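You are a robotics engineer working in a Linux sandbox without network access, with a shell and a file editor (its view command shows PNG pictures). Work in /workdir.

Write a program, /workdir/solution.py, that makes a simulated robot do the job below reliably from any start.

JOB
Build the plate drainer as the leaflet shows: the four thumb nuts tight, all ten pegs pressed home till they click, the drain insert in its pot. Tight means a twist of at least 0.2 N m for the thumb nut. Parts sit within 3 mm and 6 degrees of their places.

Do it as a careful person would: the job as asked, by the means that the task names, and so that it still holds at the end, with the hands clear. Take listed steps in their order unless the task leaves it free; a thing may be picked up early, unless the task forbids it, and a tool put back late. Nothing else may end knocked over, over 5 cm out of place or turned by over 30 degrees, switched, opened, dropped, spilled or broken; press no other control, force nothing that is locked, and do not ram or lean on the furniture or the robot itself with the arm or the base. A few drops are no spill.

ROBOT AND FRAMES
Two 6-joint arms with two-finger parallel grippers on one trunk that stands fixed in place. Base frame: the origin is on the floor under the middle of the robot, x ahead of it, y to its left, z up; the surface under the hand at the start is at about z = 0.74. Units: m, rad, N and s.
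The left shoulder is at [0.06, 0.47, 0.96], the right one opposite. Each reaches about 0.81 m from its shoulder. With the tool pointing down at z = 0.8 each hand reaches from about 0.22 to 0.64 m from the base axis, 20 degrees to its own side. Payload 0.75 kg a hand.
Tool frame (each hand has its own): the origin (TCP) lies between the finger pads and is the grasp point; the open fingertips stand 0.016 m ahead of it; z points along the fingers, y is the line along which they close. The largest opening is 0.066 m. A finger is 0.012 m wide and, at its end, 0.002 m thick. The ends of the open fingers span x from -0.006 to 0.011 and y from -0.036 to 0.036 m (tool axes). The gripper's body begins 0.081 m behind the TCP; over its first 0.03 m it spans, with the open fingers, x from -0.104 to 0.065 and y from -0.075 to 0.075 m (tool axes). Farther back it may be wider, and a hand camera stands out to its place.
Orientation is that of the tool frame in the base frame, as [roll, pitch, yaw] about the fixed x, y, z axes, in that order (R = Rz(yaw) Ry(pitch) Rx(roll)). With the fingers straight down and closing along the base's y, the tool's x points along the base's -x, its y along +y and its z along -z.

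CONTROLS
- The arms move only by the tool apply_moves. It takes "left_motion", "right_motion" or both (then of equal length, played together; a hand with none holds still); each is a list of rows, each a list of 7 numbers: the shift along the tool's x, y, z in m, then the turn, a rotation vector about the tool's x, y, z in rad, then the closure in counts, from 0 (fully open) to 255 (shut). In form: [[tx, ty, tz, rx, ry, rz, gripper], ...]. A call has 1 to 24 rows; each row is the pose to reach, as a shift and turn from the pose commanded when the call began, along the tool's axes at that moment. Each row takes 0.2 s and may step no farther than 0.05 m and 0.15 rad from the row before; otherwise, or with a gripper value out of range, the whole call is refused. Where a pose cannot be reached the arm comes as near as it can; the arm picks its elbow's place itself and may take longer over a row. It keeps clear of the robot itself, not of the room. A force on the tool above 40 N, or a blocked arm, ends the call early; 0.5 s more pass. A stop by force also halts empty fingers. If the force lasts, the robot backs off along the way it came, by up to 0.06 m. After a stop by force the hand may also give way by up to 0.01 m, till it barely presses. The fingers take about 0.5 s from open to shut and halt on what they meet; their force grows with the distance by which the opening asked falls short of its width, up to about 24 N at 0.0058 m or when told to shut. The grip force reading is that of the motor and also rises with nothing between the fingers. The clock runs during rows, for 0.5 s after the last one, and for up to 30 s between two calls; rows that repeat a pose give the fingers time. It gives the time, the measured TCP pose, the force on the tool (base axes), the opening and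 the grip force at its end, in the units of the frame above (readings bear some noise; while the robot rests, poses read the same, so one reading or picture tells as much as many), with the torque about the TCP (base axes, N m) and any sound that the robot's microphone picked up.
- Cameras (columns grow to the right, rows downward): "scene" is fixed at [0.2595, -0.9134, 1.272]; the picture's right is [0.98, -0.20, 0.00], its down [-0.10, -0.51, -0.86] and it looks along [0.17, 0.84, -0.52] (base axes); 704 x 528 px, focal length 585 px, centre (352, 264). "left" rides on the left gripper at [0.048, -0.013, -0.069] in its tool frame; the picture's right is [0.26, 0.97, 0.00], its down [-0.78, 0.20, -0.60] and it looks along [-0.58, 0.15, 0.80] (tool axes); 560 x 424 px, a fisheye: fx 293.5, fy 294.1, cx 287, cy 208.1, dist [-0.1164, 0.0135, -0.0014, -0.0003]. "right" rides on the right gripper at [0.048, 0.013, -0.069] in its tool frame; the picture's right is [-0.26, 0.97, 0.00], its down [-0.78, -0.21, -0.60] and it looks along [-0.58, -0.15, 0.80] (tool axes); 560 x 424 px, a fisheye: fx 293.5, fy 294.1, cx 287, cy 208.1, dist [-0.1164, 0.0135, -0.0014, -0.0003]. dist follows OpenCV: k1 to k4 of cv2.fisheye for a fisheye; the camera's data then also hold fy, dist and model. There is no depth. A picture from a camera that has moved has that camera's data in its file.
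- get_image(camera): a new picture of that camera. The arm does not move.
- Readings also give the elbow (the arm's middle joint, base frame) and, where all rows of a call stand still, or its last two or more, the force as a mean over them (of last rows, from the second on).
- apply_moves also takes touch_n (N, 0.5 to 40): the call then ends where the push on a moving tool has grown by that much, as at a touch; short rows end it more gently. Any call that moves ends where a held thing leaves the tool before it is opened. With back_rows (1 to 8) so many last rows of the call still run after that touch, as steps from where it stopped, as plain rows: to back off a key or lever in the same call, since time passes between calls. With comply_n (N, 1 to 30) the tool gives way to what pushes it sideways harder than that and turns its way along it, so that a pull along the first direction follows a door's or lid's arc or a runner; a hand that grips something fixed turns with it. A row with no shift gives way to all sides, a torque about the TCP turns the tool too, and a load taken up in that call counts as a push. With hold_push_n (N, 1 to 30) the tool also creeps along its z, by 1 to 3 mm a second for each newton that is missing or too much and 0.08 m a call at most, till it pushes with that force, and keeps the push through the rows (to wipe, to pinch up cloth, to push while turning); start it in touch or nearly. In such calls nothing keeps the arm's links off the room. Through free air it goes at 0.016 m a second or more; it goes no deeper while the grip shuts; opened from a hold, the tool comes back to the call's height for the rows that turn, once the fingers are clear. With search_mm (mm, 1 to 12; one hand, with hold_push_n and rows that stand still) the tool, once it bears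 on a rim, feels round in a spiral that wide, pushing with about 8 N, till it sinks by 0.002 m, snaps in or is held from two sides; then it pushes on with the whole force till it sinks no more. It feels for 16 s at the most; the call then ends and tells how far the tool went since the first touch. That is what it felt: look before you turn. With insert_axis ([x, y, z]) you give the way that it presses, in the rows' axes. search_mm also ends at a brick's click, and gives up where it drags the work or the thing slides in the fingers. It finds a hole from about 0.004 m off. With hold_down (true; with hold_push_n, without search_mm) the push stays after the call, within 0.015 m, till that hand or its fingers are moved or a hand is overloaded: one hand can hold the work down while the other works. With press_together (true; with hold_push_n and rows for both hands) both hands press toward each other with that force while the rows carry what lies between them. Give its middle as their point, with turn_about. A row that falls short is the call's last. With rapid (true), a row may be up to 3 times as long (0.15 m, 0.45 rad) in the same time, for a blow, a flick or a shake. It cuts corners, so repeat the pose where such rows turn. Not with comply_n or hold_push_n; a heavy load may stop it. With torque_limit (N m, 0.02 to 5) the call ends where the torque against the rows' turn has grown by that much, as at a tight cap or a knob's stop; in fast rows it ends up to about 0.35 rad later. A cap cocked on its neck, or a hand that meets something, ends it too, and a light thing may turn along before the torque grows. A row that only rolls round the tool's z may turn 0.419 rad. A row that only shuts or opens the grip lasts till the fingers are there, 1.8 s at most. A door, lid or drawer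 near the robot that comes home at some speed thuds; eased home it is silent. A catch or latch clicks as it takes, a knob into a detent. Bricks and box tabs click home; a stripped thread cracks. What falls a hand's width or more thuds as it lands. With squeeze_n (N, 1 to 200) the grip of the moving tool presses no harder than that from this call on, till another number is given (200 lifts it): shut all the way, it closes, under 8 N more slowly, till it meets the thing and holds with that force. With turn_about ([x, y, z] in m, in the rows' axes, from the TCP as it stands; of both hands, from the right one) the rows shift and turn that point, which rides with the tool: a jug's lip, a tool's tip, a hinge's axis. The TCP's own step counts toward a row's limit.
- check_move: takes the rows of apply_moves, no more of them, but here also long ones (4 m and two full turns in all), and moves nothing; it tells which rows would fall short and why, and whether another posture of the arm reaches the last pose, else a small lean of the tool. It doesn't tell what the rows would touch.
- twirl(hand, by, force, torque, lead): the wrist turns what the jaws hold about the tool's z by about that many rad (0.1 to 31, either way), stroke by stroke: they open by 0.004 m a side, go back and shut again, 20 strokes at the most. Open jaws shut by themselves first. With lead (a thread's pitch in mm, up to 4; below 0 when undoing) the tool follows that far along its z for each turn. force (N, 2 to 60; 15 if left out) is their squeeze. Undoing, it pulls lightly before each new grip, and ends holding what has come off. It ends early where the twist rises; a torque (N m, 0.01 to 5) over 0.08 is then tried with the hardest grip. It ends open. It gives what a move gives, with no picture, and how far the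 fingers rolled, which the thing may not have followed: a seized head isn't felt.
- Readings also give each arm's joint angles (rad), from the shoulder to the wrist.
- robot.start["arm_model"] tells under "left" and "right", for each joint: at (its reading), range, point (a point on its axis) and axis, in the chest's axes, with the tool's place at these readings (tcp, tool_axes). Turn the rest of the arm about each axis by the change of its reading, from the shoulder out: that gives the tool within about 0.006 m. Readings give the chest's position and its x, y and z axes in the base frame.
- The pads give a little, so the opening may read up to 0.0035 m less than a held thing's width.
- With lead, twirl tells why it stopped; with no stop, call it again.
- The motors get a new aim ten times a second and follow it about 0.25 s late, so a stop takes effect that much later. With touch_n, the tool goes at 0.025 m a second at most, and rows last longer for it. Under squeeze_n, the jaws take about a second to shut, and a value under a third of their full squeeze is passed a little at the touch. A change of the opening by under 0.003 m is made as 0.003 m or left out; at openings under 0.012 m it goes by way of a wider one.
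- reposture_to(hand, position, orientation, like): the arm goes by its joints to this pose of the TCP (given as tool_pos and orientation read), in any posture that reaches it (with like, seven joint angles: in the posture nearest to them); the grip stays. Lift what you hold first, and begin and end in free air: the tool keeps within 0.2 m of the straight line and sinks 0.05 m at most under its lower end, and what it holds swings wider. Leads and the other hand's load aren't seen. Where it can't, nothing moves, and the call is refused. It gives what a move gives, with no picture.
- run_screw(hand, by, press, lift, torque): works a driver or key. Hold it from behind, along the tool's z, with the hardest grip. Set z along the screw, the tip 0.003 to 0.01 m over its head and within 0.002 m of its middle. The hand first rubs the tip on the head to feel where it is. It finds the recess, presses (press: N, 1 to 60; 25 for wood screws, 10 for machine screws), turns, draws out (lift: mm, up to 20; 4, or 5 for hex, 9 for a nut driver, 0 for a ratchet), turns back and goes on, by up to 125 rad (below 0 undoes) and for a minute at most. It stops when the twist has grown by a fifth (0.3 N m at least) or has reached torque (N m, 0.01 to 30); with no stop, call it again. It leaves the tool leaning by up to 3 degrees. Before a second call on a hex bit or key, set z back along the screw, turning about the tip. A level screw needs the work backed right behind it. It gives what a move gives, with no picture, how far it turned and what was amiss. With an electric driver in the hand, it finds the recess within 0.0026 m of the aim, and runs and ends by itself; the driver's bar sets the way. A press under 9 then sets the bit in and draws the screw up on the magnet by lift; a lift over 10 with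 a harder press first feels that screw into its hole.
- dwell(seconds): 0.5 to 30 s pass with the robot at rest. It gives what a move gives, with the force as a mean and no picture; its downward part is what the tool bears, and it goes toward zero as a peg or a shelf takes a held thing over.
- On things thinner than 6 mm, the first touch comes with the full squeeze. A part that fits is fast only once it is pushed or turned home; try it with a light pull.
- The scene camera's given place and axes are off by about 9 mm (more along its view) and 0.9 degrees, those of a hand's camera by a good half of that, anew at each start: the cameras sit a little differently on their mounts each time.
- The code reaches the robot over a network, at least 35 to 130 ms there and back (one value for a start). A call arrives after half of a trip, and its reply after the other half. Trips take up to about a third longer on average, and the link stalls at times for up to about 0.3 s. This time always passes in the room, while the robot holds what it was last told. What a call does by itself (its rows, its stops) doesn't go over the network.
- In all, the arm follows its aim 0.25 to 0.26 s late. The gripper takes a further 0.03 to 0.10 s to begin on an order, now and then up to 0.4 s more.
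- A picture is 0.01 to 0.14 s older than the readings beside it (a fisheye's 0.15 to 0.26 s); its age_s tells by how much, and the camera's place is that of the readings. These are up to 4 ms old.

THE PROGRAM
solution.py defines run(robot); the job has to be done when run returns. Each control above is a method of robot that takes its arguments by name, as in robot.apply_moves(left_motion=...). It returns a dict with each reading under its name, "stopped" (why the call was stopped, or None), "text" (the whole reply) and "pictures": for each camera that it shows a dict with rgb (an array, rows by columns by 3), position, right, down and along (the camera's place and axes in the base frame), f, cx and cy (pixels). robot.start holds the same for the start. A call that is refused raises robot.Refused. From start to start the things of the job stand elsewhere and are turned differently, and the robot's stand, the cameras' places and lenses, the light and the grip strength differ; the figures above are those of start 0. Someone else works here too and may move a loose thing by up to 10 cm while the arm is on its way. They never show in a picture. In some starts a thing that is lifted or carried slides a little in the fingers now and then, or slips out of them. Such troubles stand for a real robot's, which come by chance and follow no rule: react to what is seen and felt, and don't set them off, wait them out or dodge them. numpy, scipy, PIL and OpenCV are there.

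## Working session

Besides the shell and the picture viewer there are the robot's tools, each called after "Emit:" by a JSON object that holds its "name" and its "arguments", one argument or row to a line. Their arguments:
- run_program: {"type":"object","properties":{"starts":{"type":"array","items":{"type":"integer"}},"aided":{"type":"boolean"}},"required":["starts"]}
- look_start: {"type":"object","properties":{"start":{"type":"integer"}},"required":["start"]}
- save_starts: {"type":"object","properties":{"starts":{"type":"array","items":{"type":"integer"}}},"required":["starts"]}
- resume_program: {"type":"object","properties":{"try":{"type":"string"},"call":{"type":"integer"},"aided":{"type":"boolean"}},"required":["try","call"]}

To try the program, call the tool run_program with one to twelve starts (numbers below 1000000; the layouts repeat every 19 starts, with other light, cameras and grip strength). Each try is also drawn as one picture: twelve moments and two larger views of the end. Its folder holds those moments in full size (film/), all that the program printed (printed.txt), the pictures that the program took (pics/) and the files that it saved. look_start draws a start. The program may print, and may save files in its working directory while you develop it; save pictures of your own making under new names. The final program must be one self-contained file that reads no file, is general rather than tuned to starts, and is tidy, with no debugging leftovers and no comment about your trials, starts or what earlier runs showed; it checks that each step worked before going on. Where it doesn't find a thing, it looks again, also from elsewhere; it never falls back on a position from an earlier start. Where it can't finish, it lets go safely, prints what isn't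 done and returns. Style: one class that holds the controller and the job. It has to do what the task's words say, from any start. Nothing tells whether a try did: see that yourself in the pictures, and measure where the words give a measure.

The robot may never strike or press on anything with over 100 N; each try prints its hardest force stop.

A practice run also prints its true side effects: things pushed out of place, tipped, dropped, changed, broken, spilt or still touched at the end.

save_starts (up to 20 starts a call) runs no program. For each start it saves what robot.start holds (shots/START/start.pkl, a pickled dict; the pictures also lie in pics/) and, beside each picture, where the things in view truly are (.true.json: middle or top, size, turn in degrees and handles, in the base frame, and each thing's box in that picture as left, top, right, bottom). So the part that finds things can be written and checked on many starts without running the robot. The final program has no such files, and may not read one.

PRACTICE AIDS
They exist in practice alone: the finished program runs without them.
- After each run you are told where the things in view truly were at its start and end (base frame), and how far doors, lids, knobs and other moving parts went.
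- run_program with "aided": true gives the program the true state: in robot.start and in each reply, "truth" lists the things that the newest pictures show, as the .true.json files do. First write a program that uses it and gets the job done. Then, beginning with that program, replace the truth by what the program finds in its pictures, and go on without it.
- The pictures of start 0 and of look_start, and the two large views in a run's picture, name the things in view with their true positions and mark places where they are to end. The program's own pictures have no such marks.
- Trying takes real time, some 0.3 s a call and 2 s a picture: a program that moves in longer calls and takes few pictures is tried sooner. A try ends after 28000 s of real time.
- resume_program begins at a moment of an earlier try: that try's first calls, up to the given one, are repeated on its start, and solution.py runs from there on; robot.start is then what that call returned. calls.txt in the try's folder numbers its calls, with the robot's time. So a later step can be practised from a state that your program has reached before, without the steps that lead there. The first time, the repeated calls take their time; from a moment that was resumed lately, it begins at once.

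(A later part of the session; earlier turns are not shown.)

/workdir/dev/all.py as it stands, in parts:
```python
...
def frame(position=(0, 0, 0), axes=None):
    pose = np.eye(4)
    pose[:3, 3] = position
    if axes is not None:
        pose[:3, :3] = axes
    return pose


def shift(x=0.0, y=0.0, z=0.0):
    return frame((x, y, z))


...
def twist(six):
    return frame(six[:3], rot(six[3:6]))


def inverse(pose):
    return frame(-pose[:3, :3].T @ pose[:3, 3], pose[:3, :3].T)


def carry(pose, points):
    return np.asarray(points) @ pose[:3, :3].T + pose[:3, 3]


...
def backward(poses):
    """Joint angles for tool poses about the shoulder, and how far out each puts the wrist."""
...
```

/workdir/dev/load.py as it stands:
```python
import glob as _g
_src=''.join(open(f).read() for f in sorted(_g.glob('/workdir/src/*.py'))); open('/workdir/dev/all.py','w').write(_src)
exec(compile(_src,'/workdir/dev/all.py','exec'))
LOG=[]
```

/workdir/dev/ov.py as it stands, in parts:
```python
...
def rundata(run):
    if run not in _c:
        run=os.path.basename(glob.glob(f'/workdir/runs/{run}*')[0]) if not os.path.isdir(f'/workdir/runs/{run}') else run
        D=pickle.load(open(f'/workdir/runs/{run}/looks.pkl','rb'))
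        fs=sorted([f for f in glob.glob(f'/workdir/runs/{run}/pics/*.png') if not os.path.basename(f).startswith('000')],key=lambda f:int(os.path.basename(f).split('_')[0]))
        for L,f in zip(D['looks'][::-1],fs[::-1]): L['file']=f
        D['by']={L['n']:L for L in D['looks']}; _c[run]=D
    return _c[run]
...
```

Emit:
{"name": "resume_program", "arguments": {
  "try": "021_start19",
  "call": 152,
  "aided": true
}}

```text
start 19: the program ran to its end; ended at 350 s after 82 calls; force stops 0; side effects: none; picture: runs/023_start19/film.png
truly, at the start (base frame, m): drainer base middle [0.523, -0.039, 0.764], turned -96.0 degrees; short bearer middle [0.327, -0.031, 0.748], turned 66.0 degrees; peg rail middle [0.477, 0.285, 0.759], turned -2.0 degrees; short bearer middle [0.554, 0.216, 0.758], turned -2.0 degrees; peg rail middle [0.52, 0.363, 0.759], turned 11.0 degrees; cutlery pot middle [0.312, -0.386, 0.786], turned 99.0 degrees; drain insert middle [0.354, -0.294, 0.8], turned 57.0 degrees; thumb nut middle [0.447, -0.513, 0.747], turned -42.0 degrees; thumb nut middle [0.337, -0.21, 0.747], turned -84.0 degrees; thumb nut middle [0.608, -0.245, 0.751], turned -2.0 degrees; thumb nut middle [0.396, -0.486, 0.747], turned 95.0 degrees; plate peg middle [0.425, -0.279, 0.792], turned -90.0 degrees; plate peg middle [0.425, -0.317, 0.792], turned -90.0 degrees; plate peg middle [0.425, -0.355, 0.792], turned -90.0 degrees; plate peg middle [0.425, -0.393, 0.792], turned -90.0 degrees; plate peg middle [0.425, -0.431, 0.792], turned -90.0 degrees
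truly, at the end (base frame, m): drainer base middle [0.406, -0.025, 0.764], turned -86.0 degrees; short bearer middle [0.41, -0.09, 0.754], turned 4.0 degrees; peg rail middle [0.359, 0.011, 0.771], turned -86.0 degrees; short bearer middle [0.397, 0.117, 0.754], turned 4.0 degrees; peg rail middle [0.448, 0.017, 0.771], turned -86.0 degrees; cutlery pot middle [0.312, -0.386, 0.786], turned 99.0 degrees; drain insert middle [0.354, -0.294, 0.8], turned 57.0 degrees; thumb nut middle [0.447, -0.513, 0.747], turned -42.0 degrees; thumb nut middle [0.336, -0.224, 0.747], turned -96.0 degrees; thumb nut middle [0.608, -0.245, 0.751], turned -2.0 degrees; thumb nut middle [0.455, -0.087, 0.787], turned 139.0 degrees; plate peg middle [0.425, -0.279, 0.792], turned -90.0 degrees; plate peg middle [0.425, -0.317, 0.792], turned -90.0 degrees; plate peg middle [0.425, -0.355, 0.792], turned -90.0 degrees; plate peg middle [0.425, -0.393, 0.792], turned -90.0 degrees; plate peg middle [0.425, -0.431, 0.792], turned -90.0 degrees
(0.9,1.7,12.2) r(0.1,-1.1,-3.4)
-2 (0.1,-4.0,7.9) r(2.0,-0.1,-3.9)
   up (-0.2,-4.0,12.7) r(2.2,0.0,-3.5)
1 (0.2,2.2,5.1) r(1.5,-0.1,-0.2)
   up (-1.3,2.3,13.2) r(0.7,5.9,0.9)
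-1 (1.2,-3.3,7.8) r(6.1,-7.5,1.5)
   up (1.5,-3.3,13.7) r(8.5,-6.6,1.2)
0 (-0.6,1.9,6.5) r(-3.6,2.2,0.8)
   up (-0.3,1.9,11.1) r(-4.8,3.9,0.5)
0 (2.3,-1.0,9.3) r(5.0,-5.2,1.6)
   up (3.2,-1.6,11.1) r(6.0,-5.9,2.9)
on (-0.2,2.0,6.3) r(1.3,-0.2,1.4)
first (-1.1,1.6,5.8) r(-2.7,-4.9,-2749.1) -0.059925157988960955
0 nut rel goal (1.0,-0.4,5.8) s0.66 base (373.8,-18.6,740.8) [[0.423, -0.085, 0.792]]
   grip (-0.4,1.5,4.9) r(3.9,-3.2,2926.3) w24.8
   fast True (1.3,2.4,7.4) r(4.5,5.1,-2753.2) 0.01 q 2.84
1 nut rel goal (1.2,-0.3,5.5) s0.71 base (374.7,-18.3,740.6) [[0.423, -0.085, 0.792]]
   grip (1.2,1.1,6.4) r(-6.5,-8.9,2926.1) w25.3
   fast True (3.2,1.7,5.3) r(9.7,12.3,-2749.6) -0.03 q 2.83
2 nut rel goal (1.3,-0.3,4.6) s0.67 base (375.1,-18.7,740.7) [[0.425, -0.084, 0.791]]
   grip (2.1,0.5,3.8) r(-1.5,-11.0,2926.2) w25.1
   fast True (2.7,-0.2,2.9) r(4.0,8.8,-2761.6) 0.01 q 2.84
3 nut rel goal (1.5,-0.3,3.9) s0.70 base (375.4,-20.5,740.6) [[0.425, -0.087, 0.79]]
   grip (2.2,-1.6,3.1) r(-3.9,-5.5,2926.1) w25.1
   fast True (-1.5,1.0,2.2) r(-1.8,3.0,-2752.8) -0.03 q 2.84
4 nut rel goal (1.4,-0.3,3.0) s0.67 base (372.4,-23.0,741.0) [[0.421, -0.09, 0.789]]
   grip (-4.1,-0.2,2.7) r(-6.4,-10.4,2932.8) w24.2
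   fast True (-6.1,-2.0,2.3) r(1.9,-0.1,-2759.7) 0.01 q 2.84
5 nut rel goal (1.4,-0.2,2.6) s0.70 base (373.4,-27.5,740.7) [[0.42, -0.095, 0.788]]
   grip (-9.2,-3.4,1.6) r(-7.8,-8.5,2923.9) w24.6
   fast True (-11.5,-5.9,1.6) r(-6.1,-1.9,-2756.1) -0.05 q 2.83
6 nut rel goal (1.4,-0.2,2.0) s0.70 base (375.1,-34.0,740.1) [[0.421, -0.102, 0.788]]
   grip (-12.1,-8.1,1.2) r(-9.2,-14.6,2917.3) w25.1
   slow -2.56:-0.05 -2.26:-0.01 -1.95:-0.05 -1.66:-0.06 -1.36:-0.01 -1.06:-0.04 -0.75:-0.05 -0.45:-0.08 -0.15:-0.04 0.14:-0.05 0.44:-0.05 0.75:-0.04 1.05:-0.02 1.35:0.02 1.64:-0.04 1.94:-0.03 2.24:-0.01 2.55:-0.03 (-14.5,-8.8,1.7) r(9.7,8.2,-2480.1)
Traceback (most recent call last):
  File "solution.py", line 1713, in run
    if CFG.get("script"): exec(open(CFG["script"]).read(), {**globals(), "job": job})
                          ~~~~^^^^^^^^^^^^^^^^^^^^^^^^^^^^^^^^^^^^^^^^^^^^^^^^^^^^^^^
  File "<string>", line 28, in <module>
ValueError: matmul: Input operand 0 does not have enough dimensions (has 0, gufunc core with signature (n?,k),(k,m?)->(n?,m?) requires 1)

calls 234 sim 349 wall 510
```

```bash
cd /workdir && head -12 runs/023_start19/printed.txt; dev/lg 023_start19 '#19[5-9]' 60
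```

```text
4 (0.5,3.8,9.1) r(0.5,0.9,-3.8)
   up (0.5,4.3,15.6) r(4.3,1.7,-3.1)
-4 (2.2,-5.8,9.3) r(7.1,-8.2,2.6)
   up (4.9,-5.9,15.1) r(10.5,-5.2,3.8)
3 (0.1,2.7,8.5) r(-0.3,-7.1,3.5)
   up (-0.0,2.7,11.6) r(1.3,-5.6,1.9)
-3 (1.0,-4.4,8.6) r(10.0,-5.6,3.4)
   up (3.3,-4.3,14.4) r(12.0,-8.9,1.1)
2 (0.4,1.7,5.0) r(1.2,-2.9,-2.4)
   up (0.9,1.7,12.2) r(0.1,-1.1,-3.4)
-2 (0.1,-4.0,7.9) r(2.0,-0.1,-3.9)
   up (-0.2,-4.0,12.7) r(2.2,0.0,-3.5)
#195 294.4 R1 (423.0,-83.7,804.7) s0.531 q2.85 F[-3,-4,0] Tz0.02 w36.1
#196 297.8 R14 (422.8,-84.0,804.8) s0.531 q-2.85 F[-2,-1,0] Tz-0.03 w36.1
- sight_base  = (375.4,-20.5,740.6)l0 [1 fits s0.64 n189 d(0.3,-1.8,0.6) r(-2.3,-0.7,-6.9)]
#198 298.9 R2 (423.6,-84.5,804.9) s0.531 q-2.84 F[10,11,0] Tz-0.02 w25.1
#199 302.3 R14 (419.1,-85.5,804.0) s0.528 q2.84 F[10,10,-1] Tz-0.04 w24.4
#200 303.6 R1 (419.4,-85.7,804.1) s0.528 q2.84 F[-4,-4,-1] Tz-0.02 w36.3
#201 307.0 R14 (418.8,-85.5,804.3) s0.528 q-2.84 F[-1,0,0] Tz0.02 w36.3
- sight_base  = (372.4,-23.0,741.0)l0 [1 fits s0.65 n188 d(-2.9,-2.5,1.0) r(-2.7,-0.7,-13.9)]
#203 308.2 R2 (418.2,-88.2,804.5) s0.524 q-2.85 F[11,13,0] Tz-0.03 w24.2
#204 311.6 R14 (418.2,-90.9,804.1) s0.523 q2.84 F[6,5,0] Tz0.00 w24.2
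#205 312.4 R1 (418.3,-90.7,804.0) s0.523 q2.84 F[-6,-6,-1] Tz0.01 w36.1
#206 315.8 R14 (418.3,-89.8,803.3) s0.523 q-2.84 F[0,1,-1] Tz-0.00 w36.1
- sight_base  = (373.4,-27.5,740.7)l0 [1 fits s0.67 n186 d(0.9,-4.4,0.7) r(-2.1,-0.8,-15.4)]
#208 316.9 R2 (417.1,-94.1,803.4) s0.519 q-2.85 F[11,14,-1] Tz0.02 w24.6
#209 320.3 R14 (417.3,-97.5,803.4) s0.519 q2.83 F[1,1,0] Tz-0.05 w24.2
#210 321.6 R1 (417.8,-97.1,804.4) s0.519 q2.83 F[-5,-7,-2] Tz-0.04 w36.1
#211 325.0 R14 (417.7,-96.6,803.0) s0.519 q-2.84 F[5,6,0] Tz0.02 w36.1
- sight_base  = (375.1,-34.0,740.1)l0 [2 fits s0.67 n187 d(1.7,-6.5,0.1) r(-2.6,-1.3,-18.3)]
#213 326.4 R2 (418.5,-99.4,803.0) s0.515 q-2.85 F[11,14,1] Tz-0.02 w25.1
#214 327.4 R2 (419.2,-100.5,803.0) s0.515 q-2.56 F[8,10,0] Tz-0.05 w25.1
#215 328.6 R2 (419.1,-101.5,802.8) s0.514 q-2.26 F[8,9,0] Tz-0.01 w25.1
#216 329.7 R2 (419.0,-102.6,802.8) s0.514 q-1.95 F[3,2,0] Tz-0.03 w25.1
#217 330.7 R2 (419.1,-103.4,802.9) s0.514 q-1.66 F[3,5,0] Tz-0.06 w25.1
#218 331.7 R2 (418.9,-104.0,802.5) s0.514 q-1.36 F[4,5,0] Tz-0.02 w24.8
#219 332.7 R2 (418.9,-104.2,802.6) s0.514 q-1.06 F[2,2,0] Tz-0.05 w24.8
#220 333.6 R2 (418.5,-104.3,802.6) s0.514 q-0.75 F[2,2,0] Tz-0.06 w24.6
#221 334.6 R2 (417.8,-104.1,802.7) s0.514 q-0.45 F[0,3,0] Tz-0.09 w24.6
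#222 335.6 R2 (417.3,-103.4,802.9) s0.514 q-0.15 F[2,3,-1] Tz-0.05 w24.6
#223 336.6 R2 (416.5,-102.6,802.8) s0.514 q0.14 F[3,5,0] Tz-0.06 w24.6
#224 337.6 R2 (416.0,-102.1,802.7) s0.514 q0.44 F[4,7,1] Tz-0.06 w23.9
#225 338.6 R2 (414.0,-100.7,802.6) s0.513 q0.75 F[6,10,0] Tz-0.05 w22.8
#226 339.6 R2 (412.2,-98.5,802.6) s0.514 q1.05 F[-4,3,0] Tz-0.01 w21.2
#227 340.7 R2 (411.9,-97.3,803.4) s0.513 q1.35 F[-3,2,0] Tz0.03 w19.1
#228 341.6 R2 (415.1,-100.0,803.6) s0.514 q1.64 F[1,4,0] Tz-0.03 w17.9
#229 342.6 R2 (415.3,-100.3,803.6) s0.514 q1.94 F[2,7,-1] Tz-0.03 w17.9
#230 343.7 R2 (415.6,-100.7,803.4) s0.513 q2.24 F[-2,1,0] Tz0.00 w17.7
#231 344.7 R2 (417.4,-101.7,803.5) s0.513 q2.55 F[4,5,0] Tz-0.02 w17.7
#232 346.0 R1 (418.0,-102.5,802.0) s0.512 q2.55 F[6,7,-1] Tz0.04 w35.9
#233 349.4 R14 (417.5,-103.6,802.6) s0.513 q-2.84 F[-3,-3,-1] Tz-0.03 w35.9
- sight_base  = None [2 fits s0.05 n184 d(2.5,3.9,-0.4) r(1.1,-0.0,16.2)]
Traceback (most recent call last):
File "solution.py",line 1713,in run
if CFG.get("script"): exec(open(CFG["script"]).read(),{**globals(),"job": job})
~~~~^^^^^^^^^^^^^^^^^^^^^^^^^^^^^^^^^^^^^^^^^^^^^^^^^^^^^^^
File "<string>",line 28,in <module>
ValueError: matmul: Input operand 0 does not have enough dimensions (has 0,gufunc core with signature (n?,k),(k,m?)->(n?,m?) requires 1)
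```

```bash
cd /workdir && ./py - <<'EOF'
from ov import *
D=rundata('023_start19')
for L in D['looks']:
    f=[f for f in L['fits'] if f['kind']=='nut']
    if f and not L['held']:
        print(L['n'],'nut in tool',carry(inverse(L['pose']),f[-1]['pose'][:3,3])*1000,'world',f[-1]['pose'][:3,3]*1000,'tool',L['pose'][:3,3]*1000,'x axis',L['pose'][:2,0])
EOF
./py dev/ov.py 023_start19 202 212 234 174
```

```text
182 nut in tool [ 0.92  1.   12.71] world [420.68 -84.78 793.79] tool [419.38 -84.43 806.5 ] x axis [0.85 0.53]
187 nut in tool [ 0.92  2.3  14.8 ] world [421.96 -84.31 793.29] tool [419.91 -82.94 808.09] x axis [0.84 0.54]
192 nut in tool [-0.46  2.68 12.93] world [422.78 -84.34 792.51] tool [421.67 -81.98 805.47] x axis [0.85 0.53]
197 nut in tool [-1.32  2.16 13.11] world [422.85 -86.5  791.68] tool [422.8  -84.03 804.8 ] x axis [0.84 0.54]
202 nut in tool [-2.2   3.53 13.09] world [418.83 -89.64 791.22] tool [418.8  -85.51 804.32] x axis [0.84 0.54]
207 nut in tool [-2.26  4.4  12.84] world [418.79 -94.7  790.42] tool [418.31 -89.83 803.29] x axis [0.85 0.53]
212 nut in tool [-1.46  5.5  13.66] world [ 419.28 -101.98  789.35] tool [417.65 -96.55 803.02] x axis [0.85 0.52]Traceback (most recent call last):
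  File "/workdir/dev/ov.py", line 49, in <module>
    im=overlay(D['by'][int(it)],a.z)
               ~~~~~~~^^^^^^^^^
KeyError: 174
```

View /workdir/v/s.png

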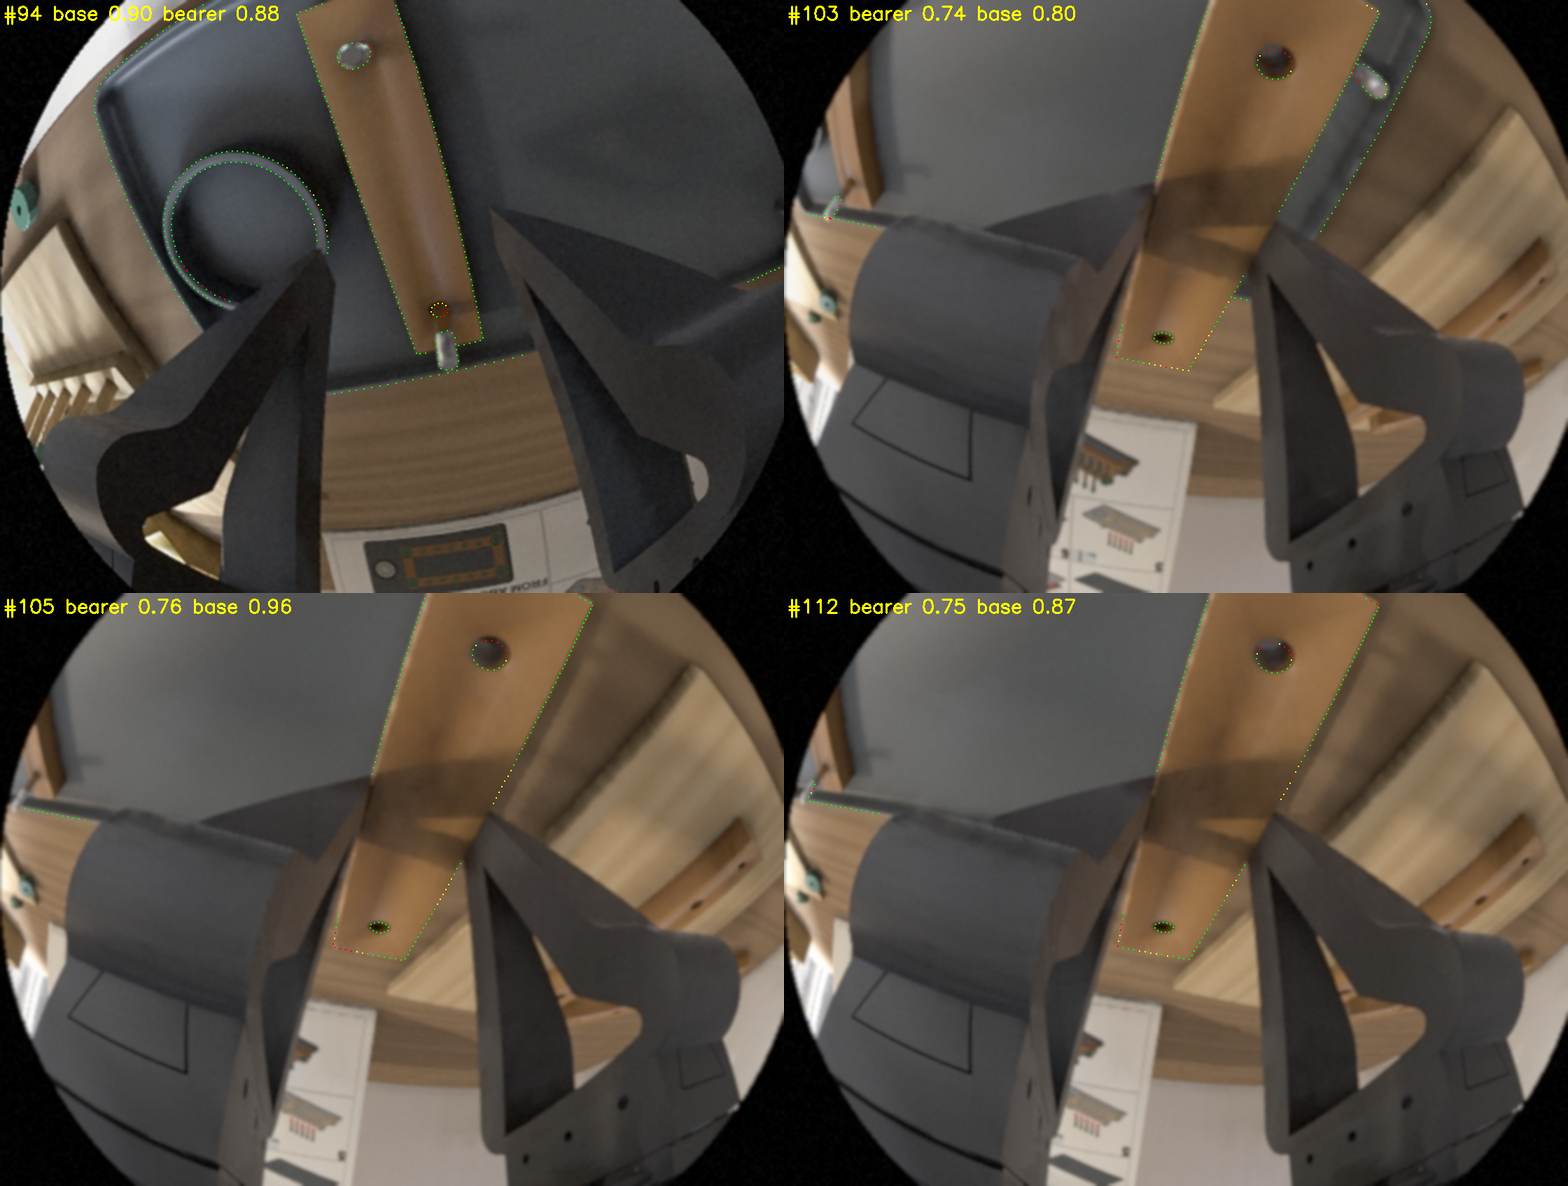

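```bash
cd /workdir && grep 'look #' runs/023_start19/log.txt | tr -d ' \n'; ./py dev/ov.py 023_start19 202 212 234 155
```

```text
look#155look#164look#173look#182look#187look#192look#197look#202look#207look#212look#234
```

View /workdir/v/s.png

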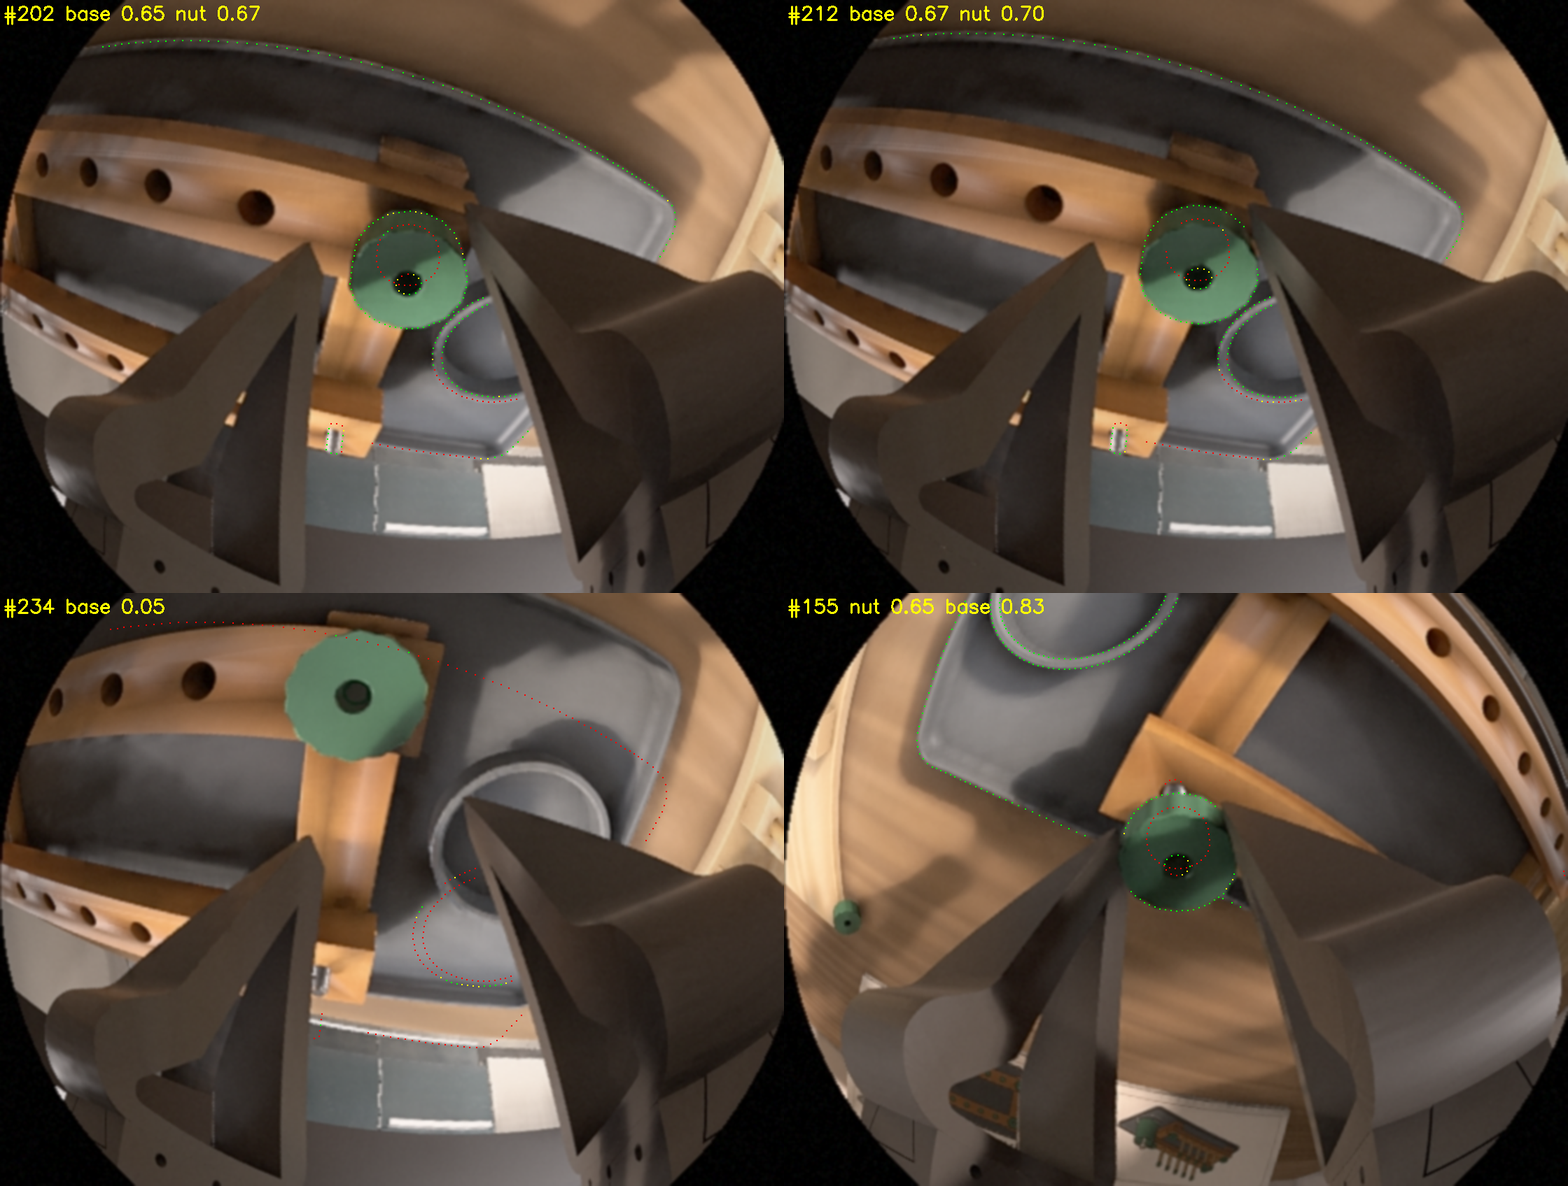

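```bash
cd /workdir && cat > dev/lagfit.py <<'EOF'
from ov import *
import sys
def moves(run):
    D=rundata(run); cmd={}; q={}; out=[]
    for n,name,kw,r in D['calls']:
        for h,sd in (('left',1),('right',-1)):
            sh=shift(.06,sd*.47,.96); P=frame(r[h+'_tool_pos'],Rotation.from_euler('xyz',r[h+'_orientation']).as_matrix()); qq=backward(inverse(sh)@P)[0][0]
            if name=='reposture_to' and kw['hand']==h: cmd[h]=frame(kw['position'],Rotation.from_euler('xyz',kw['orientation']).as_matrix())
            elif h+'_motion' in kw and h in cmd:
                C=np.array([cmd[h]]+[cmd[h]@twist(np.array(x[:6])) for x in kw[h+'_motion']]); cmd[h]=C[-1]
                if r['stopped'] or 'short by' in r['text']: cmd.clear()
                elif h in q: out.append(Record(n=n,h=h,c=backward(inverse(sh)@C)[0],q0=q[h],q=qq,F=np.array(r[h+'_wrist_force']),z=P[2,3],w=r[h+'_grip_width'],run=run,s=backward(inverse(sh)@P)[1][0]))
            q[h]=qq
    return out
if __name__=='__main__':
  for run in sys.argv[1:]:
    M=moves(run)
    for h in ('left','right'):
        o=run[4:]+h[0]
        for j in range(6):
            g={}
            for m in M:
                if m.h!=h or len(m.c)<3 or abs(m.F[2])>7.5: continue
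                d=np.diff(m.c[:,j]); k=np.nonzero(np.abs(d)>1e-4)[0]
                dq=m.q[j]-m.q0[j]
                if not len(k) or abs(dq)<.004 or np.sign(d[k[-1]])!=np.sign(dq) or (np.sign(d[k])!=np.sign(dq)).any(): continue
                g.setdefault((dq>0,abs(dq)>.08),[]).append(1000*(m.q[j]-m.c[-1,j]))
            o+=' |j%d '%j+' '.join('%s%s%.1f~%.1f'%('+' if k[0] else '-','F' if k[1] else 's',np.median(v),np.std(v)) for k,v in sorted(g.items()) if len(v)>2)
        print(o)
EOF
./py dev/lagfit.py 020_start19 020_start22 020_start23 021_start19 021_start21 021_start23 021_start26
```

```text
start19l |j0 -F2.6~3.4 +s-0.6~2.3 +F-5.1~1.9 |j1 -s43.6~6.5 -F39.2~10.0 +s3.3~3.8 +F2.6~3.1 |j2 -s10.9~6.3 -F11.2~5.6 +s3.5~7.5 +F-0.7~4.2 |j3 -s3.0~3.3 -F4.3~1.4 +s-1.8~3.1 +F0.6~1.1 |j4 -s6.0~4.5 -F2.9~3.7 +s-6.1~6.1 +F-1.4~4.1 |j5 -s3.6~3.6 -F2.4~2.9 +s-4.8~5.8 +F-3.8~2.7
start19r |j0 -F1.4~3.3 +F-3.9~3.8 |j1 -s45.2~5.0 -F37.3~8.5 +s5.4~2.1 +F6.0~4.8 |j2 -s12.2~2.0 -F18.6~7.9 +s2.3~4.3 +F0.6~3.3 |j3 -F-0.4~2.6 |j4 -s-0.2~4.1 -F1.2~5.3 +F-3.3~4.0 |j5 -F3.0~4.1 +F-4.7~4.8
start22l |j0 -s-0.6~2.4 -F3.8~3.3 +s-2.7~1.8 +F-2.9~3.0 |j1 -s43.6~5.4 -F38.3~9.1 +s2.1~3.3 +F2.5~6.9 |j2 -s10.1~2.7 -F11.9~10.4 +s-0.7~5.6 +F-2.1~7.4 |j3 -s2.2~2.9 -F0.8~1.0 +s-2.5~1.6 +F-3.3~1.7 |j4 -s3.2~3.8 -F5.2~5.3 +s-6.8~3.6 +F-4.1~6.6 |j5 -s1.7~2.4 -F5.0~2.1 +s-4.6~1.3 +F-2.7~4.4
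start22r |j0 -s2.1~0.7 -F5.6~2.9 +F-1.1~4.3 |j1 -s45.7~5.1 -F35.4~10.4 +s6.7~5.5 +F3.9~4.1 |j2 -s11.4~6.8 -F18.7~7.9 +s-0.4~5.2 +F-4.8~5.7 |j3 -F1.3~1.4 +F-8.5~2.1 |j4 -s3.1~5.4 -F3.5~5.4 +s-9.0~3.5 +F-2.1~5.5 |j5 -s0.0~1.6 -F3.3~3.8 +s-2.0~4.1 +F-2.6~4.6
start23l |j0 -F3.3~3.0 +F-2.2~2.7 |j1 -F37.8~9.9 +s5.3~2.3 +F3.3~3.4 |j2 -s11.6~1.8 -F14.1~3.9 +s-1.7~4.4 +F-3.4~3.1 |j3 +F-0.1~2.2 |j4 -s5.9~3.3 -F3.4~5.4 +F-3.1~2.4 |j5 -F3.2~3.3 +F-4.2~2.9
start23r |j0 -s2.4~1.6 -F2.3~1.9 +s-3.0~0.6 +F-3.4~2.5 |j1 -s47.3~8.2 -F35.4~9.0 +s6.9~3.9 +F6.3~2.7 |j2 -s11.5~5.9 -F15.1~5.2 +s-1.8~3.9 +F-3.1~3.2 |j3 -s3.1~2.1 -F2.0~3.0 +s-1.8~1.0 +F-1.3~4.7 |j4 -s3.3~4.3 -F3.3~4.0 +s-1.9~3.8 +F-1.8~2.8 |j5 -s4.4~3.8 -F4.9~3.7 +s-3.7~3.1 +F-4.1~3.5
start19l |j0 -s0.8~0.3 -F3.3~3.1 +s-1.1~1.3 +F-4.5~1.5 |j1 -s47.4~6.4 -F40.6~9.5 +s3.1~2.7 +F3.5~4.8 |j2 -s14.6~4.6 -F11.8~6.0 +s1.2~7.6 +F-2.0~6.6 |j3 -s1.3~4.1 -F3.5~2.7 +s-0.7~4.7 +F-1.8~2.6 |j4 -s4.8~4.5 -F2.8~5.1 +s2.8~5.0 +F-1.6~4.8 |j5 -s3.6~4.3 -F3.0~3.3 +s-2.7~5.4 +F-4.7~2.9
start19r |j0 -s3.4~2.0 -F2.6~5.8 +F-7.1~5.5 |j1 -s46.5~5.3 -F40.2~8.9 +s9.1~6.2 +F5.8~5.1 |j2 -s11.1~4.0 -F12.7~9.5 +s-2.9~6.6 +F-1.3~2.3 |j3 -s-2.0~6.9 -F1.8~0.8 +s-0.3~3.5 |j4 -s5.3~5.4 -F2.2~4.6 +s-6.4~1.1 +F-0.5~3.3 |j5 -s-1.2~4.7 -F8.6~5.8 +F-9.2~5.9
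start21l |j0 -F2.3~3.2 +s-3.3~1.1 +F-3.3~1.1 |j1 -s41.2~6.6 -F32.7~7.9 +s3.2~4.8 +F5.4~2.8 |j2 -s8.1~2.7 -F16.1~7.0 +s-1.9~2.4 +F-3.1~3.6 |j3 -s-1.0~5.5 -F3.3~3.1 +s-1.8~4.4 +F-1.1~0.9 |j4 -s5.8~4.1 -F2.6~3.7 +s-3.6~3.9 +F-6.7~5.8 |j5 -s1.8~5.4 -F5.4~5.2 +s-0.3~5.5 +F-5.1~3.0
start21r |j0 -s2.5~1.7 -F2.9~1.2 +s-1.1~0.4 +F-1.7~1.0 |j1 -s47.9~5.7 -F32.8~9.1 +s4.8~3.7 +F5.7~5.6 |j2 -s11.6~5.2 -F18.1~7.4 +s-2.8~6.1 +F-5.4~2.6 |j3 -F4.1~2.9 +s0.4~1.9 |j4 -s5.4~4.2 -F5.5~4.3 +s1.2~5.3 +F-1.0~4.3 |j5 -s4.4~2.0 -F3.4~3.3 +s-3.5~3.2 +F-4.1~2.6
start23l |j0 -F4.1~3.4 +s-3.6~1.0 +F-3.4~3.4 |j1 -s44.7~3.7 -F32.1~10.0 +s3.8~2.9 +F1.9~3.6 |j2 -s10.9~3.1 -F14.5~3.5 +s-0.4~5.0 +F-0.2~3.6 |j3 -s1.8~2.8 -F2.8~1.0 +F1.0~1.9 |j4 -s4.9~3.5 -F4.3~4.2 +s-1.8~3.4 +F-3.7~3.6 |j5 -F4.0~4.4 +F-6.2~3.6
start23r |j0 -s3.0~1.1 -F2.2~2.7 +s-0.3~0.8 +F-4.1~2.1 |j1 -s45.9~5.5 -F35.3~8.9 +s6.7~3.6 +F5.0~2.9 |j2 -s11.5~3.1 -F15.2~4.4 +s1.2~3.6 +F-1.1~2.8 |j3 -s1.6~3.1 -F2.0~2.6 +s-4.1~1.5 +F-2.1~5.1 |j4 -s2.4~3.2 -F2.2~3.5 +s0.5~6.0 +F-3.4~2.5 |j5 -s7.3~2.4 -F1.4~3.6 +s-2.4~4.1 +F-3.5~3.1
start26l |j0 -F2.1~2.7 +s-0.7~1.1 +F-3.6~1.6 |j1 -s44.8~3.7 -F37.7~8.6 +s6.8~3.3 +F1.4~2.6 |j2 -s10.0~1.4 -F18.8~4.4 +s-1.7~5.9 +F-1.2~3.2 |j3 -s-0.7~2.9 -F2.1~3.3 +s-3.0~3.5 +F-2.1~2.7 |j4 -s10.4~2.1 -F1.2~4.8 +s-4.0~3.7 +F-3.1~3.9 |j5 -s4.2~3.4 -F4.2~4.6 +s-0.2~2.9 +F-5.6~3.4
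start26r |j0 -s3.4~0.9 -F2.4~0.9 +F-3.6~0.9 |j1 -s47.7~3.9 -F39.0~8.2 +s4.9~1.3 +F3.5~5.1 |j2 -s14.7~2.3 -F12.0~8.4 +s0.1~3.4 +F-1.0~2.8 |j3 -F1.9~1.6 |j4 -s6.2~2.3 -F2.4~4.0 +F-5.2~4.7 |j5 -s2.1~0.4 -F1.6~2.7 +F-3.4~2.7
```

```bash
cd /workdir; ls; wc -l src/*.py; cat src/a_geo.py src/b_shape.py
```

```text
build.py
dev
ex
pics
py
runs
shots
solution.py
src
start0
v
  139 src/a_geo.py
  107 src/b_shape.py
  217 src/c_vision.py
  169 src/d_find.py
  234 src/e_plan.py
  566 src/f_job.py
  179 src/g_fit.py
 1611 total
"""Builds the plate drainer: bearers, rails, thumb nuts, pegs, pot and insert.

Every part has a small model of convex pieces whose outlines are fitted to the
hand cameras' pictures. The drainer's base doubles as the target on which both
arms are calibrated.
"""
from itertools import product
from types import SimpleNamespace as Record

import cv2
import numpy as np
from scipy.ndimage import maximum_filter1d
from scipy.optimize import least_squares
from scipy.spatial import ConvexHull
from scipy.spatial.transform import Rotation
from scipy.stats import siegelslopes

TABLE = 0.74
UP = np.array([0.0, 0.0, 1.0])
DOWN = np.diag([-1.0, 1.0, -1.0])


# ---------------------------------------------------------------- geometry

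def rot(vector):
    return cv2.Rodrigues(np.asarray(vector, float))[0]


def rotvec(matrix):
    return Rotation.from_matrix(matrix[:3, :3]).as_rotvec()


def frame(position=(0, 0, 0), axes=None):
    pose = np.eye(4)
    pose[:3, 3] = position
    if axes is not None:
        pose[:3, :3] = axes
    return pose


def shift(x=0.0, y=0.0, z=0.0):
    return frame((x, y, z))


def spin(x=0.0, y=0.0, z=0.0):
    return frame(axes=rot((x, y, z)))


def twist(six):
    return frame(six[:3], rot(six[3:6]))


def inverse(pose):
    return frame(-pose[:3, :3].T @ pose[:3, 3], pose[:3, :3].T)


def carry(pose, points):
    return np.asarray(points) @ pose[:3, :3].T + pose[:3, 3]


def nudged(pose, six):
    """The pose shifted, and turned about its own origin, along the outer axes."""
    return frame(pose[:3, 3] + six[:3], rot(six[3:6]) @ pose[:3, :3])


def gap(start, end):
    """The nudge that takes one pose to another."""
    return np.r_[end[:3, 3] - start[:3, 3], rotvec(end[:3, :3] @ start[:3, :3].T)]


def size(vectors):
    return np.sqrt(np.sum(np.square(vectors), axis=-1))


def unit(vectors):
    return vectors / (size(vectors)[..., None] + 1e-12)


def heading(vector):
    return np.arctan2(vector[1], vector[0])


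def wrap(angle, period=2 * np.pi):
    return (angle + period / 2) % period - period / 2


def lean(pose):
    """The angle between a pose's z axis and the vertical, whichever way up."""
    return np.arccos(min(1.0, abs(pose[2, 2])))


def pointing(yaw, tilt=0.0, toward=None):
    """Tool axes: fingers down, camera facing along yaw, tips swung out toward a heading."""
    toward = yaw if toward is None else toward
    return rot(np.array([np.sin(toward), -np.cos(toward), 0]) * tilt) @ rot(UP * yaw) @ DOWN


def squared(rows):
    """The rotation nearest to three given axes."""
    left, _, right = np.linalg.svd(np.array(rows, float).T)
    return left @ right


# ---------------------------------------------------------------- kinematics

UPPER_ARM, FOREARM, HAND = 0.3059, 0.3, 0.2
CROOK = np.arctan2(0.0595, 0.3)


def turns(axis, angles):
    return Rotation.from_rotvec(np.outer(angles, np.eye(3)[axis])).as_matrix()


def forward(joints):
    """Tool poses about the shoulder, one for each row of joint angles."""
    waist, shoulder, elbow, forearm, wrist, roll = np.atleast_2d(joints).T
    upper = turns(2, waist) @ turns(1, shoulder + CROOK)
    lower = turns(2, waist) @ turns(1, shoulder + elbow)
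    poses = np.tile(np.eye(4), (len(waist), 1, 1))
    poses[:, :3, :3] = lower @ turns(2, forearm) @ turns(1, wrist) @ turns(2, roll)
    poses[:, :3, 3] = UPPER_ARM * upper[..., 2] + FOREARM * lower[..., 2] + HAND * poses[:, :3, 2]
    return poses


def backward(poses):
    """Joint angles for tool poses about the shoulder, and how far out each puts the wrist."""
    poses = np.reshape(poses, (-1, 4, 4))
    centre = poses[:, :3, 3] - HAND * poses[:, :3, 2]
    stretch = size(centre)
    bend = np.arccos(np.clip((stretch ** 2 - UPPER_ARM ** 2 - FOREARM ** 2)
                             / (2 * UPPER_ARM * FOREARM), -1, 1))
    upper = (np.arctan2(size(centre[:, :2]), centre[:, 2])
             - np.arctan2(FOREARM * np.sin(bend), UPPER_ARM + FOREARM * np.cos(bend)))
    waist = np.arctan2(centre[:, 1], centre[:, 0])
    rest = (turns(2, waist) @ turns(1, upper + bend)).transpose(0, 2, 1) @ poses[:, :3, :3]
    return np.c_[waist, upper - CROOK, bend + CROOK, np.arctan2(rest[:, 1, 2], rest[:, 0, 2]),
                 np.arccos(np.clip(rest[:, 2, 2], -1, 1)),
                 np.arctan2(rest[:, 2, 1], -rest[:, 2, 0])], stretch


# ---------------------------------------------------------------- shapes

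STUDS = [(u, v) for u in (-0.1415, 0.0665) for v in (0.045, -0.045)]
STUD_TOP = 0.049
RING = 0.1265
PEG_HOLES = [0.032 * k for k in range(-2, 3)]


def circle(radius, z, x=0.0, y=0.0, count=20):
    angles = np.arange(count) * 2 * np.pi / count
    radius /= np.sqrt(np.cos(np.pi / count))
    return np.c_[x + radius * np.cos(angles), y + radius * np.sin(angles), np.full(count, z)]


def drum(radius, low, high, x=0.0, y=0.0):
    return np.r_[circle(radius, low, x, y), circle(radius, high, x, y)]


def block(length, width, height, centre=(0, 0, 0)):
    return np.array([[x, y, z] for x in (-length, length) for y in (-width, width)
                     for z in (-height, height)]) / 2 + centre


def piece(points, look=None, weight=1.0, facing=0, solid=True):
    """A convex piece. One with a facing is a flat mark, seen only from that side along z."""
    return Record(points=np.array(points, float), look=look, weight=weight, facing=facing,
                  solid=solid and not facing)


def base_shape():
    """The origin is on the table under the middle; x runs toward the pot's ring."""
    tray = [circle(0.0122, z, x * 0.1553, y * 0.0726, 16)
            for x in (-1, 1) for y in (-1, 1) for z in (0.005, 0.0152)]
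    return ([piece(np.vstack(tray), "grey", solid=False),
             piece(circle(0.0322, 0.0168, RING, count=32), "bright", 0.3, 1),
             piece(circle(0.0285, 0.0168, RING, count=32), "hole", 0.3, 1),
             piece(block(0.328, 0.163, 0.006, (0, 0, 0.003))), piece(drum(0.032, 0, 0.0168, RING))]
            + [piece(drum(0.003, 0.036, 0.0475, u, v), "bright") for u, v in STUDS]
            + [piece(block(0.33, 0.004, 0.015, (0, side * 0.083, 0.0075))) for side in (-1, 1)]
            + [piece(block(0.004, 0.16, 0.015, (side * 0.1655, 0, 0.0075))) for side in (-1, 1)])


def bar_shape(length, width, height, stud_holes, peg_holes=()):
    return ([piece(block(length, width, height), "wood", 0.5)]
            + [piece(circle(0.003, side * height / 2, x), "hole", facing=side)
               for x in (-stud_holes, stud_holes) for side in (1, -1)]
            + [piece(circle(0.0045, height / 2, x), "hole", facing=1) for x in peg_holes])


def peg_shape():
    dome = [circle(0.0058 * np.cos(a), 0.0365 + 0.006 * np.sin(a), count=12) for a in (0, 0.5, 1, 1.4)]
    return [piece(np.vstack([circle(0.0058, 0.025)] + dome), "green"),
            piece(drum(0.0046, -0.0415, 0.025), "any", 0.3)]


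def finger_shape(opening):
    """Both fingers in the tool's frame: blade, knuckle and root."""
    blade = np.array([[9.0, 0.65, 16.5], [-0.7, 0.05, 15.1], [19.9, 25.5, -38.5],
                      [-23.9, 6.45, -49.6], [17.2, 7.0, -38.5]])
    knuckle = drum(10.0, 5.5, 26.5, 18.2, -50.5)[:, [0, 2, 1]]
    root = np.array([[x, y, z] for y in (5.5, 27.0)
                     for x, z in ((25.0, -52.0), (-23.0, -46.0), (-33.0, -66.0), (21.0, -66.0))])
    return [piece((points / 1000 + [0, opening / 2, 0]) * [1, side, 1], look)
            for side in (-1, 1) for points, look in ((blade, "grey"), (knuckle, None), (root, None))]


def skin(parts, spacing):
    """Points all over the surface of the solid pieces."""
    cloud = []
    for part in (part for part in parts if part.solid):
        low, high = part.points.min(0), part.points.max(0)
        counts = np.ceil((high - low) / spacing).astype(int) + 1
        grid = np.stack(np.meshgrid(*map(np.linspace, low, high, counts)), -1).reshape(-1, 3)
        faces = ConvexHull(part.points).equations
        depth = (grid @ faces[:, :3].T + faces[:, 3]).max(1)
        cloud += [grid[(depth < 1e-6) & (depth > -0.9 * spacing)], part.points]
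    return np.vstack(cloud)


SHAPES = {
    "base": base_shape(),
    "board": [piece(block(0.32, 0.2, 0.01), "any")],
    "bearer": bar_shape(0.128, 0.026, 0.016, 0.045),
    "rail": bar_shape(0.240, 0.028, 0.018, 0.104, PEG_HOLES),
    "nut": [piece(drum(0.0128, -0.003, 0.007), "green"), piece(drum(0.0075, -0.007, -0.003), "green", 0.3),
            piece(circle(0.0027, 0.007), "hole", facing=1)],
    "peg": peg_shape(),
    "pot": [piece(np.r_[circle(0.0275, -0.04), circle(0.028, 0.04)], "green"),
            piece(circle(0.0249, 0.04), "hole", facing=1)],
    "insert": [piece(drum(0.0244, -0.05, -0.047), "white"), piece(drum(0.0035, -0.04, 0.036), "white"),
               piece(drum(0.0076, 0.036, 0.049), "white")],
}
SKINS = {kind: skin(parts, 0.002) for kind, parts in SHAPES.items()}
ROUND = ("nut", "peg", "pot", "insert")


def underside(kind, pose):
    """The height of a part's lowest point."""
    return min(carry(pose, part.points)[:, 2].min() for part in SHAPES[kind])


def resting(kind, position, axes, level):
    """The pose, so turned and over that place, in which a part just touches a level."""
    pose = frame((position[0], position[1], 0), axes)
    return shift(z=level - underside(kind, pose)) @ pose
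```

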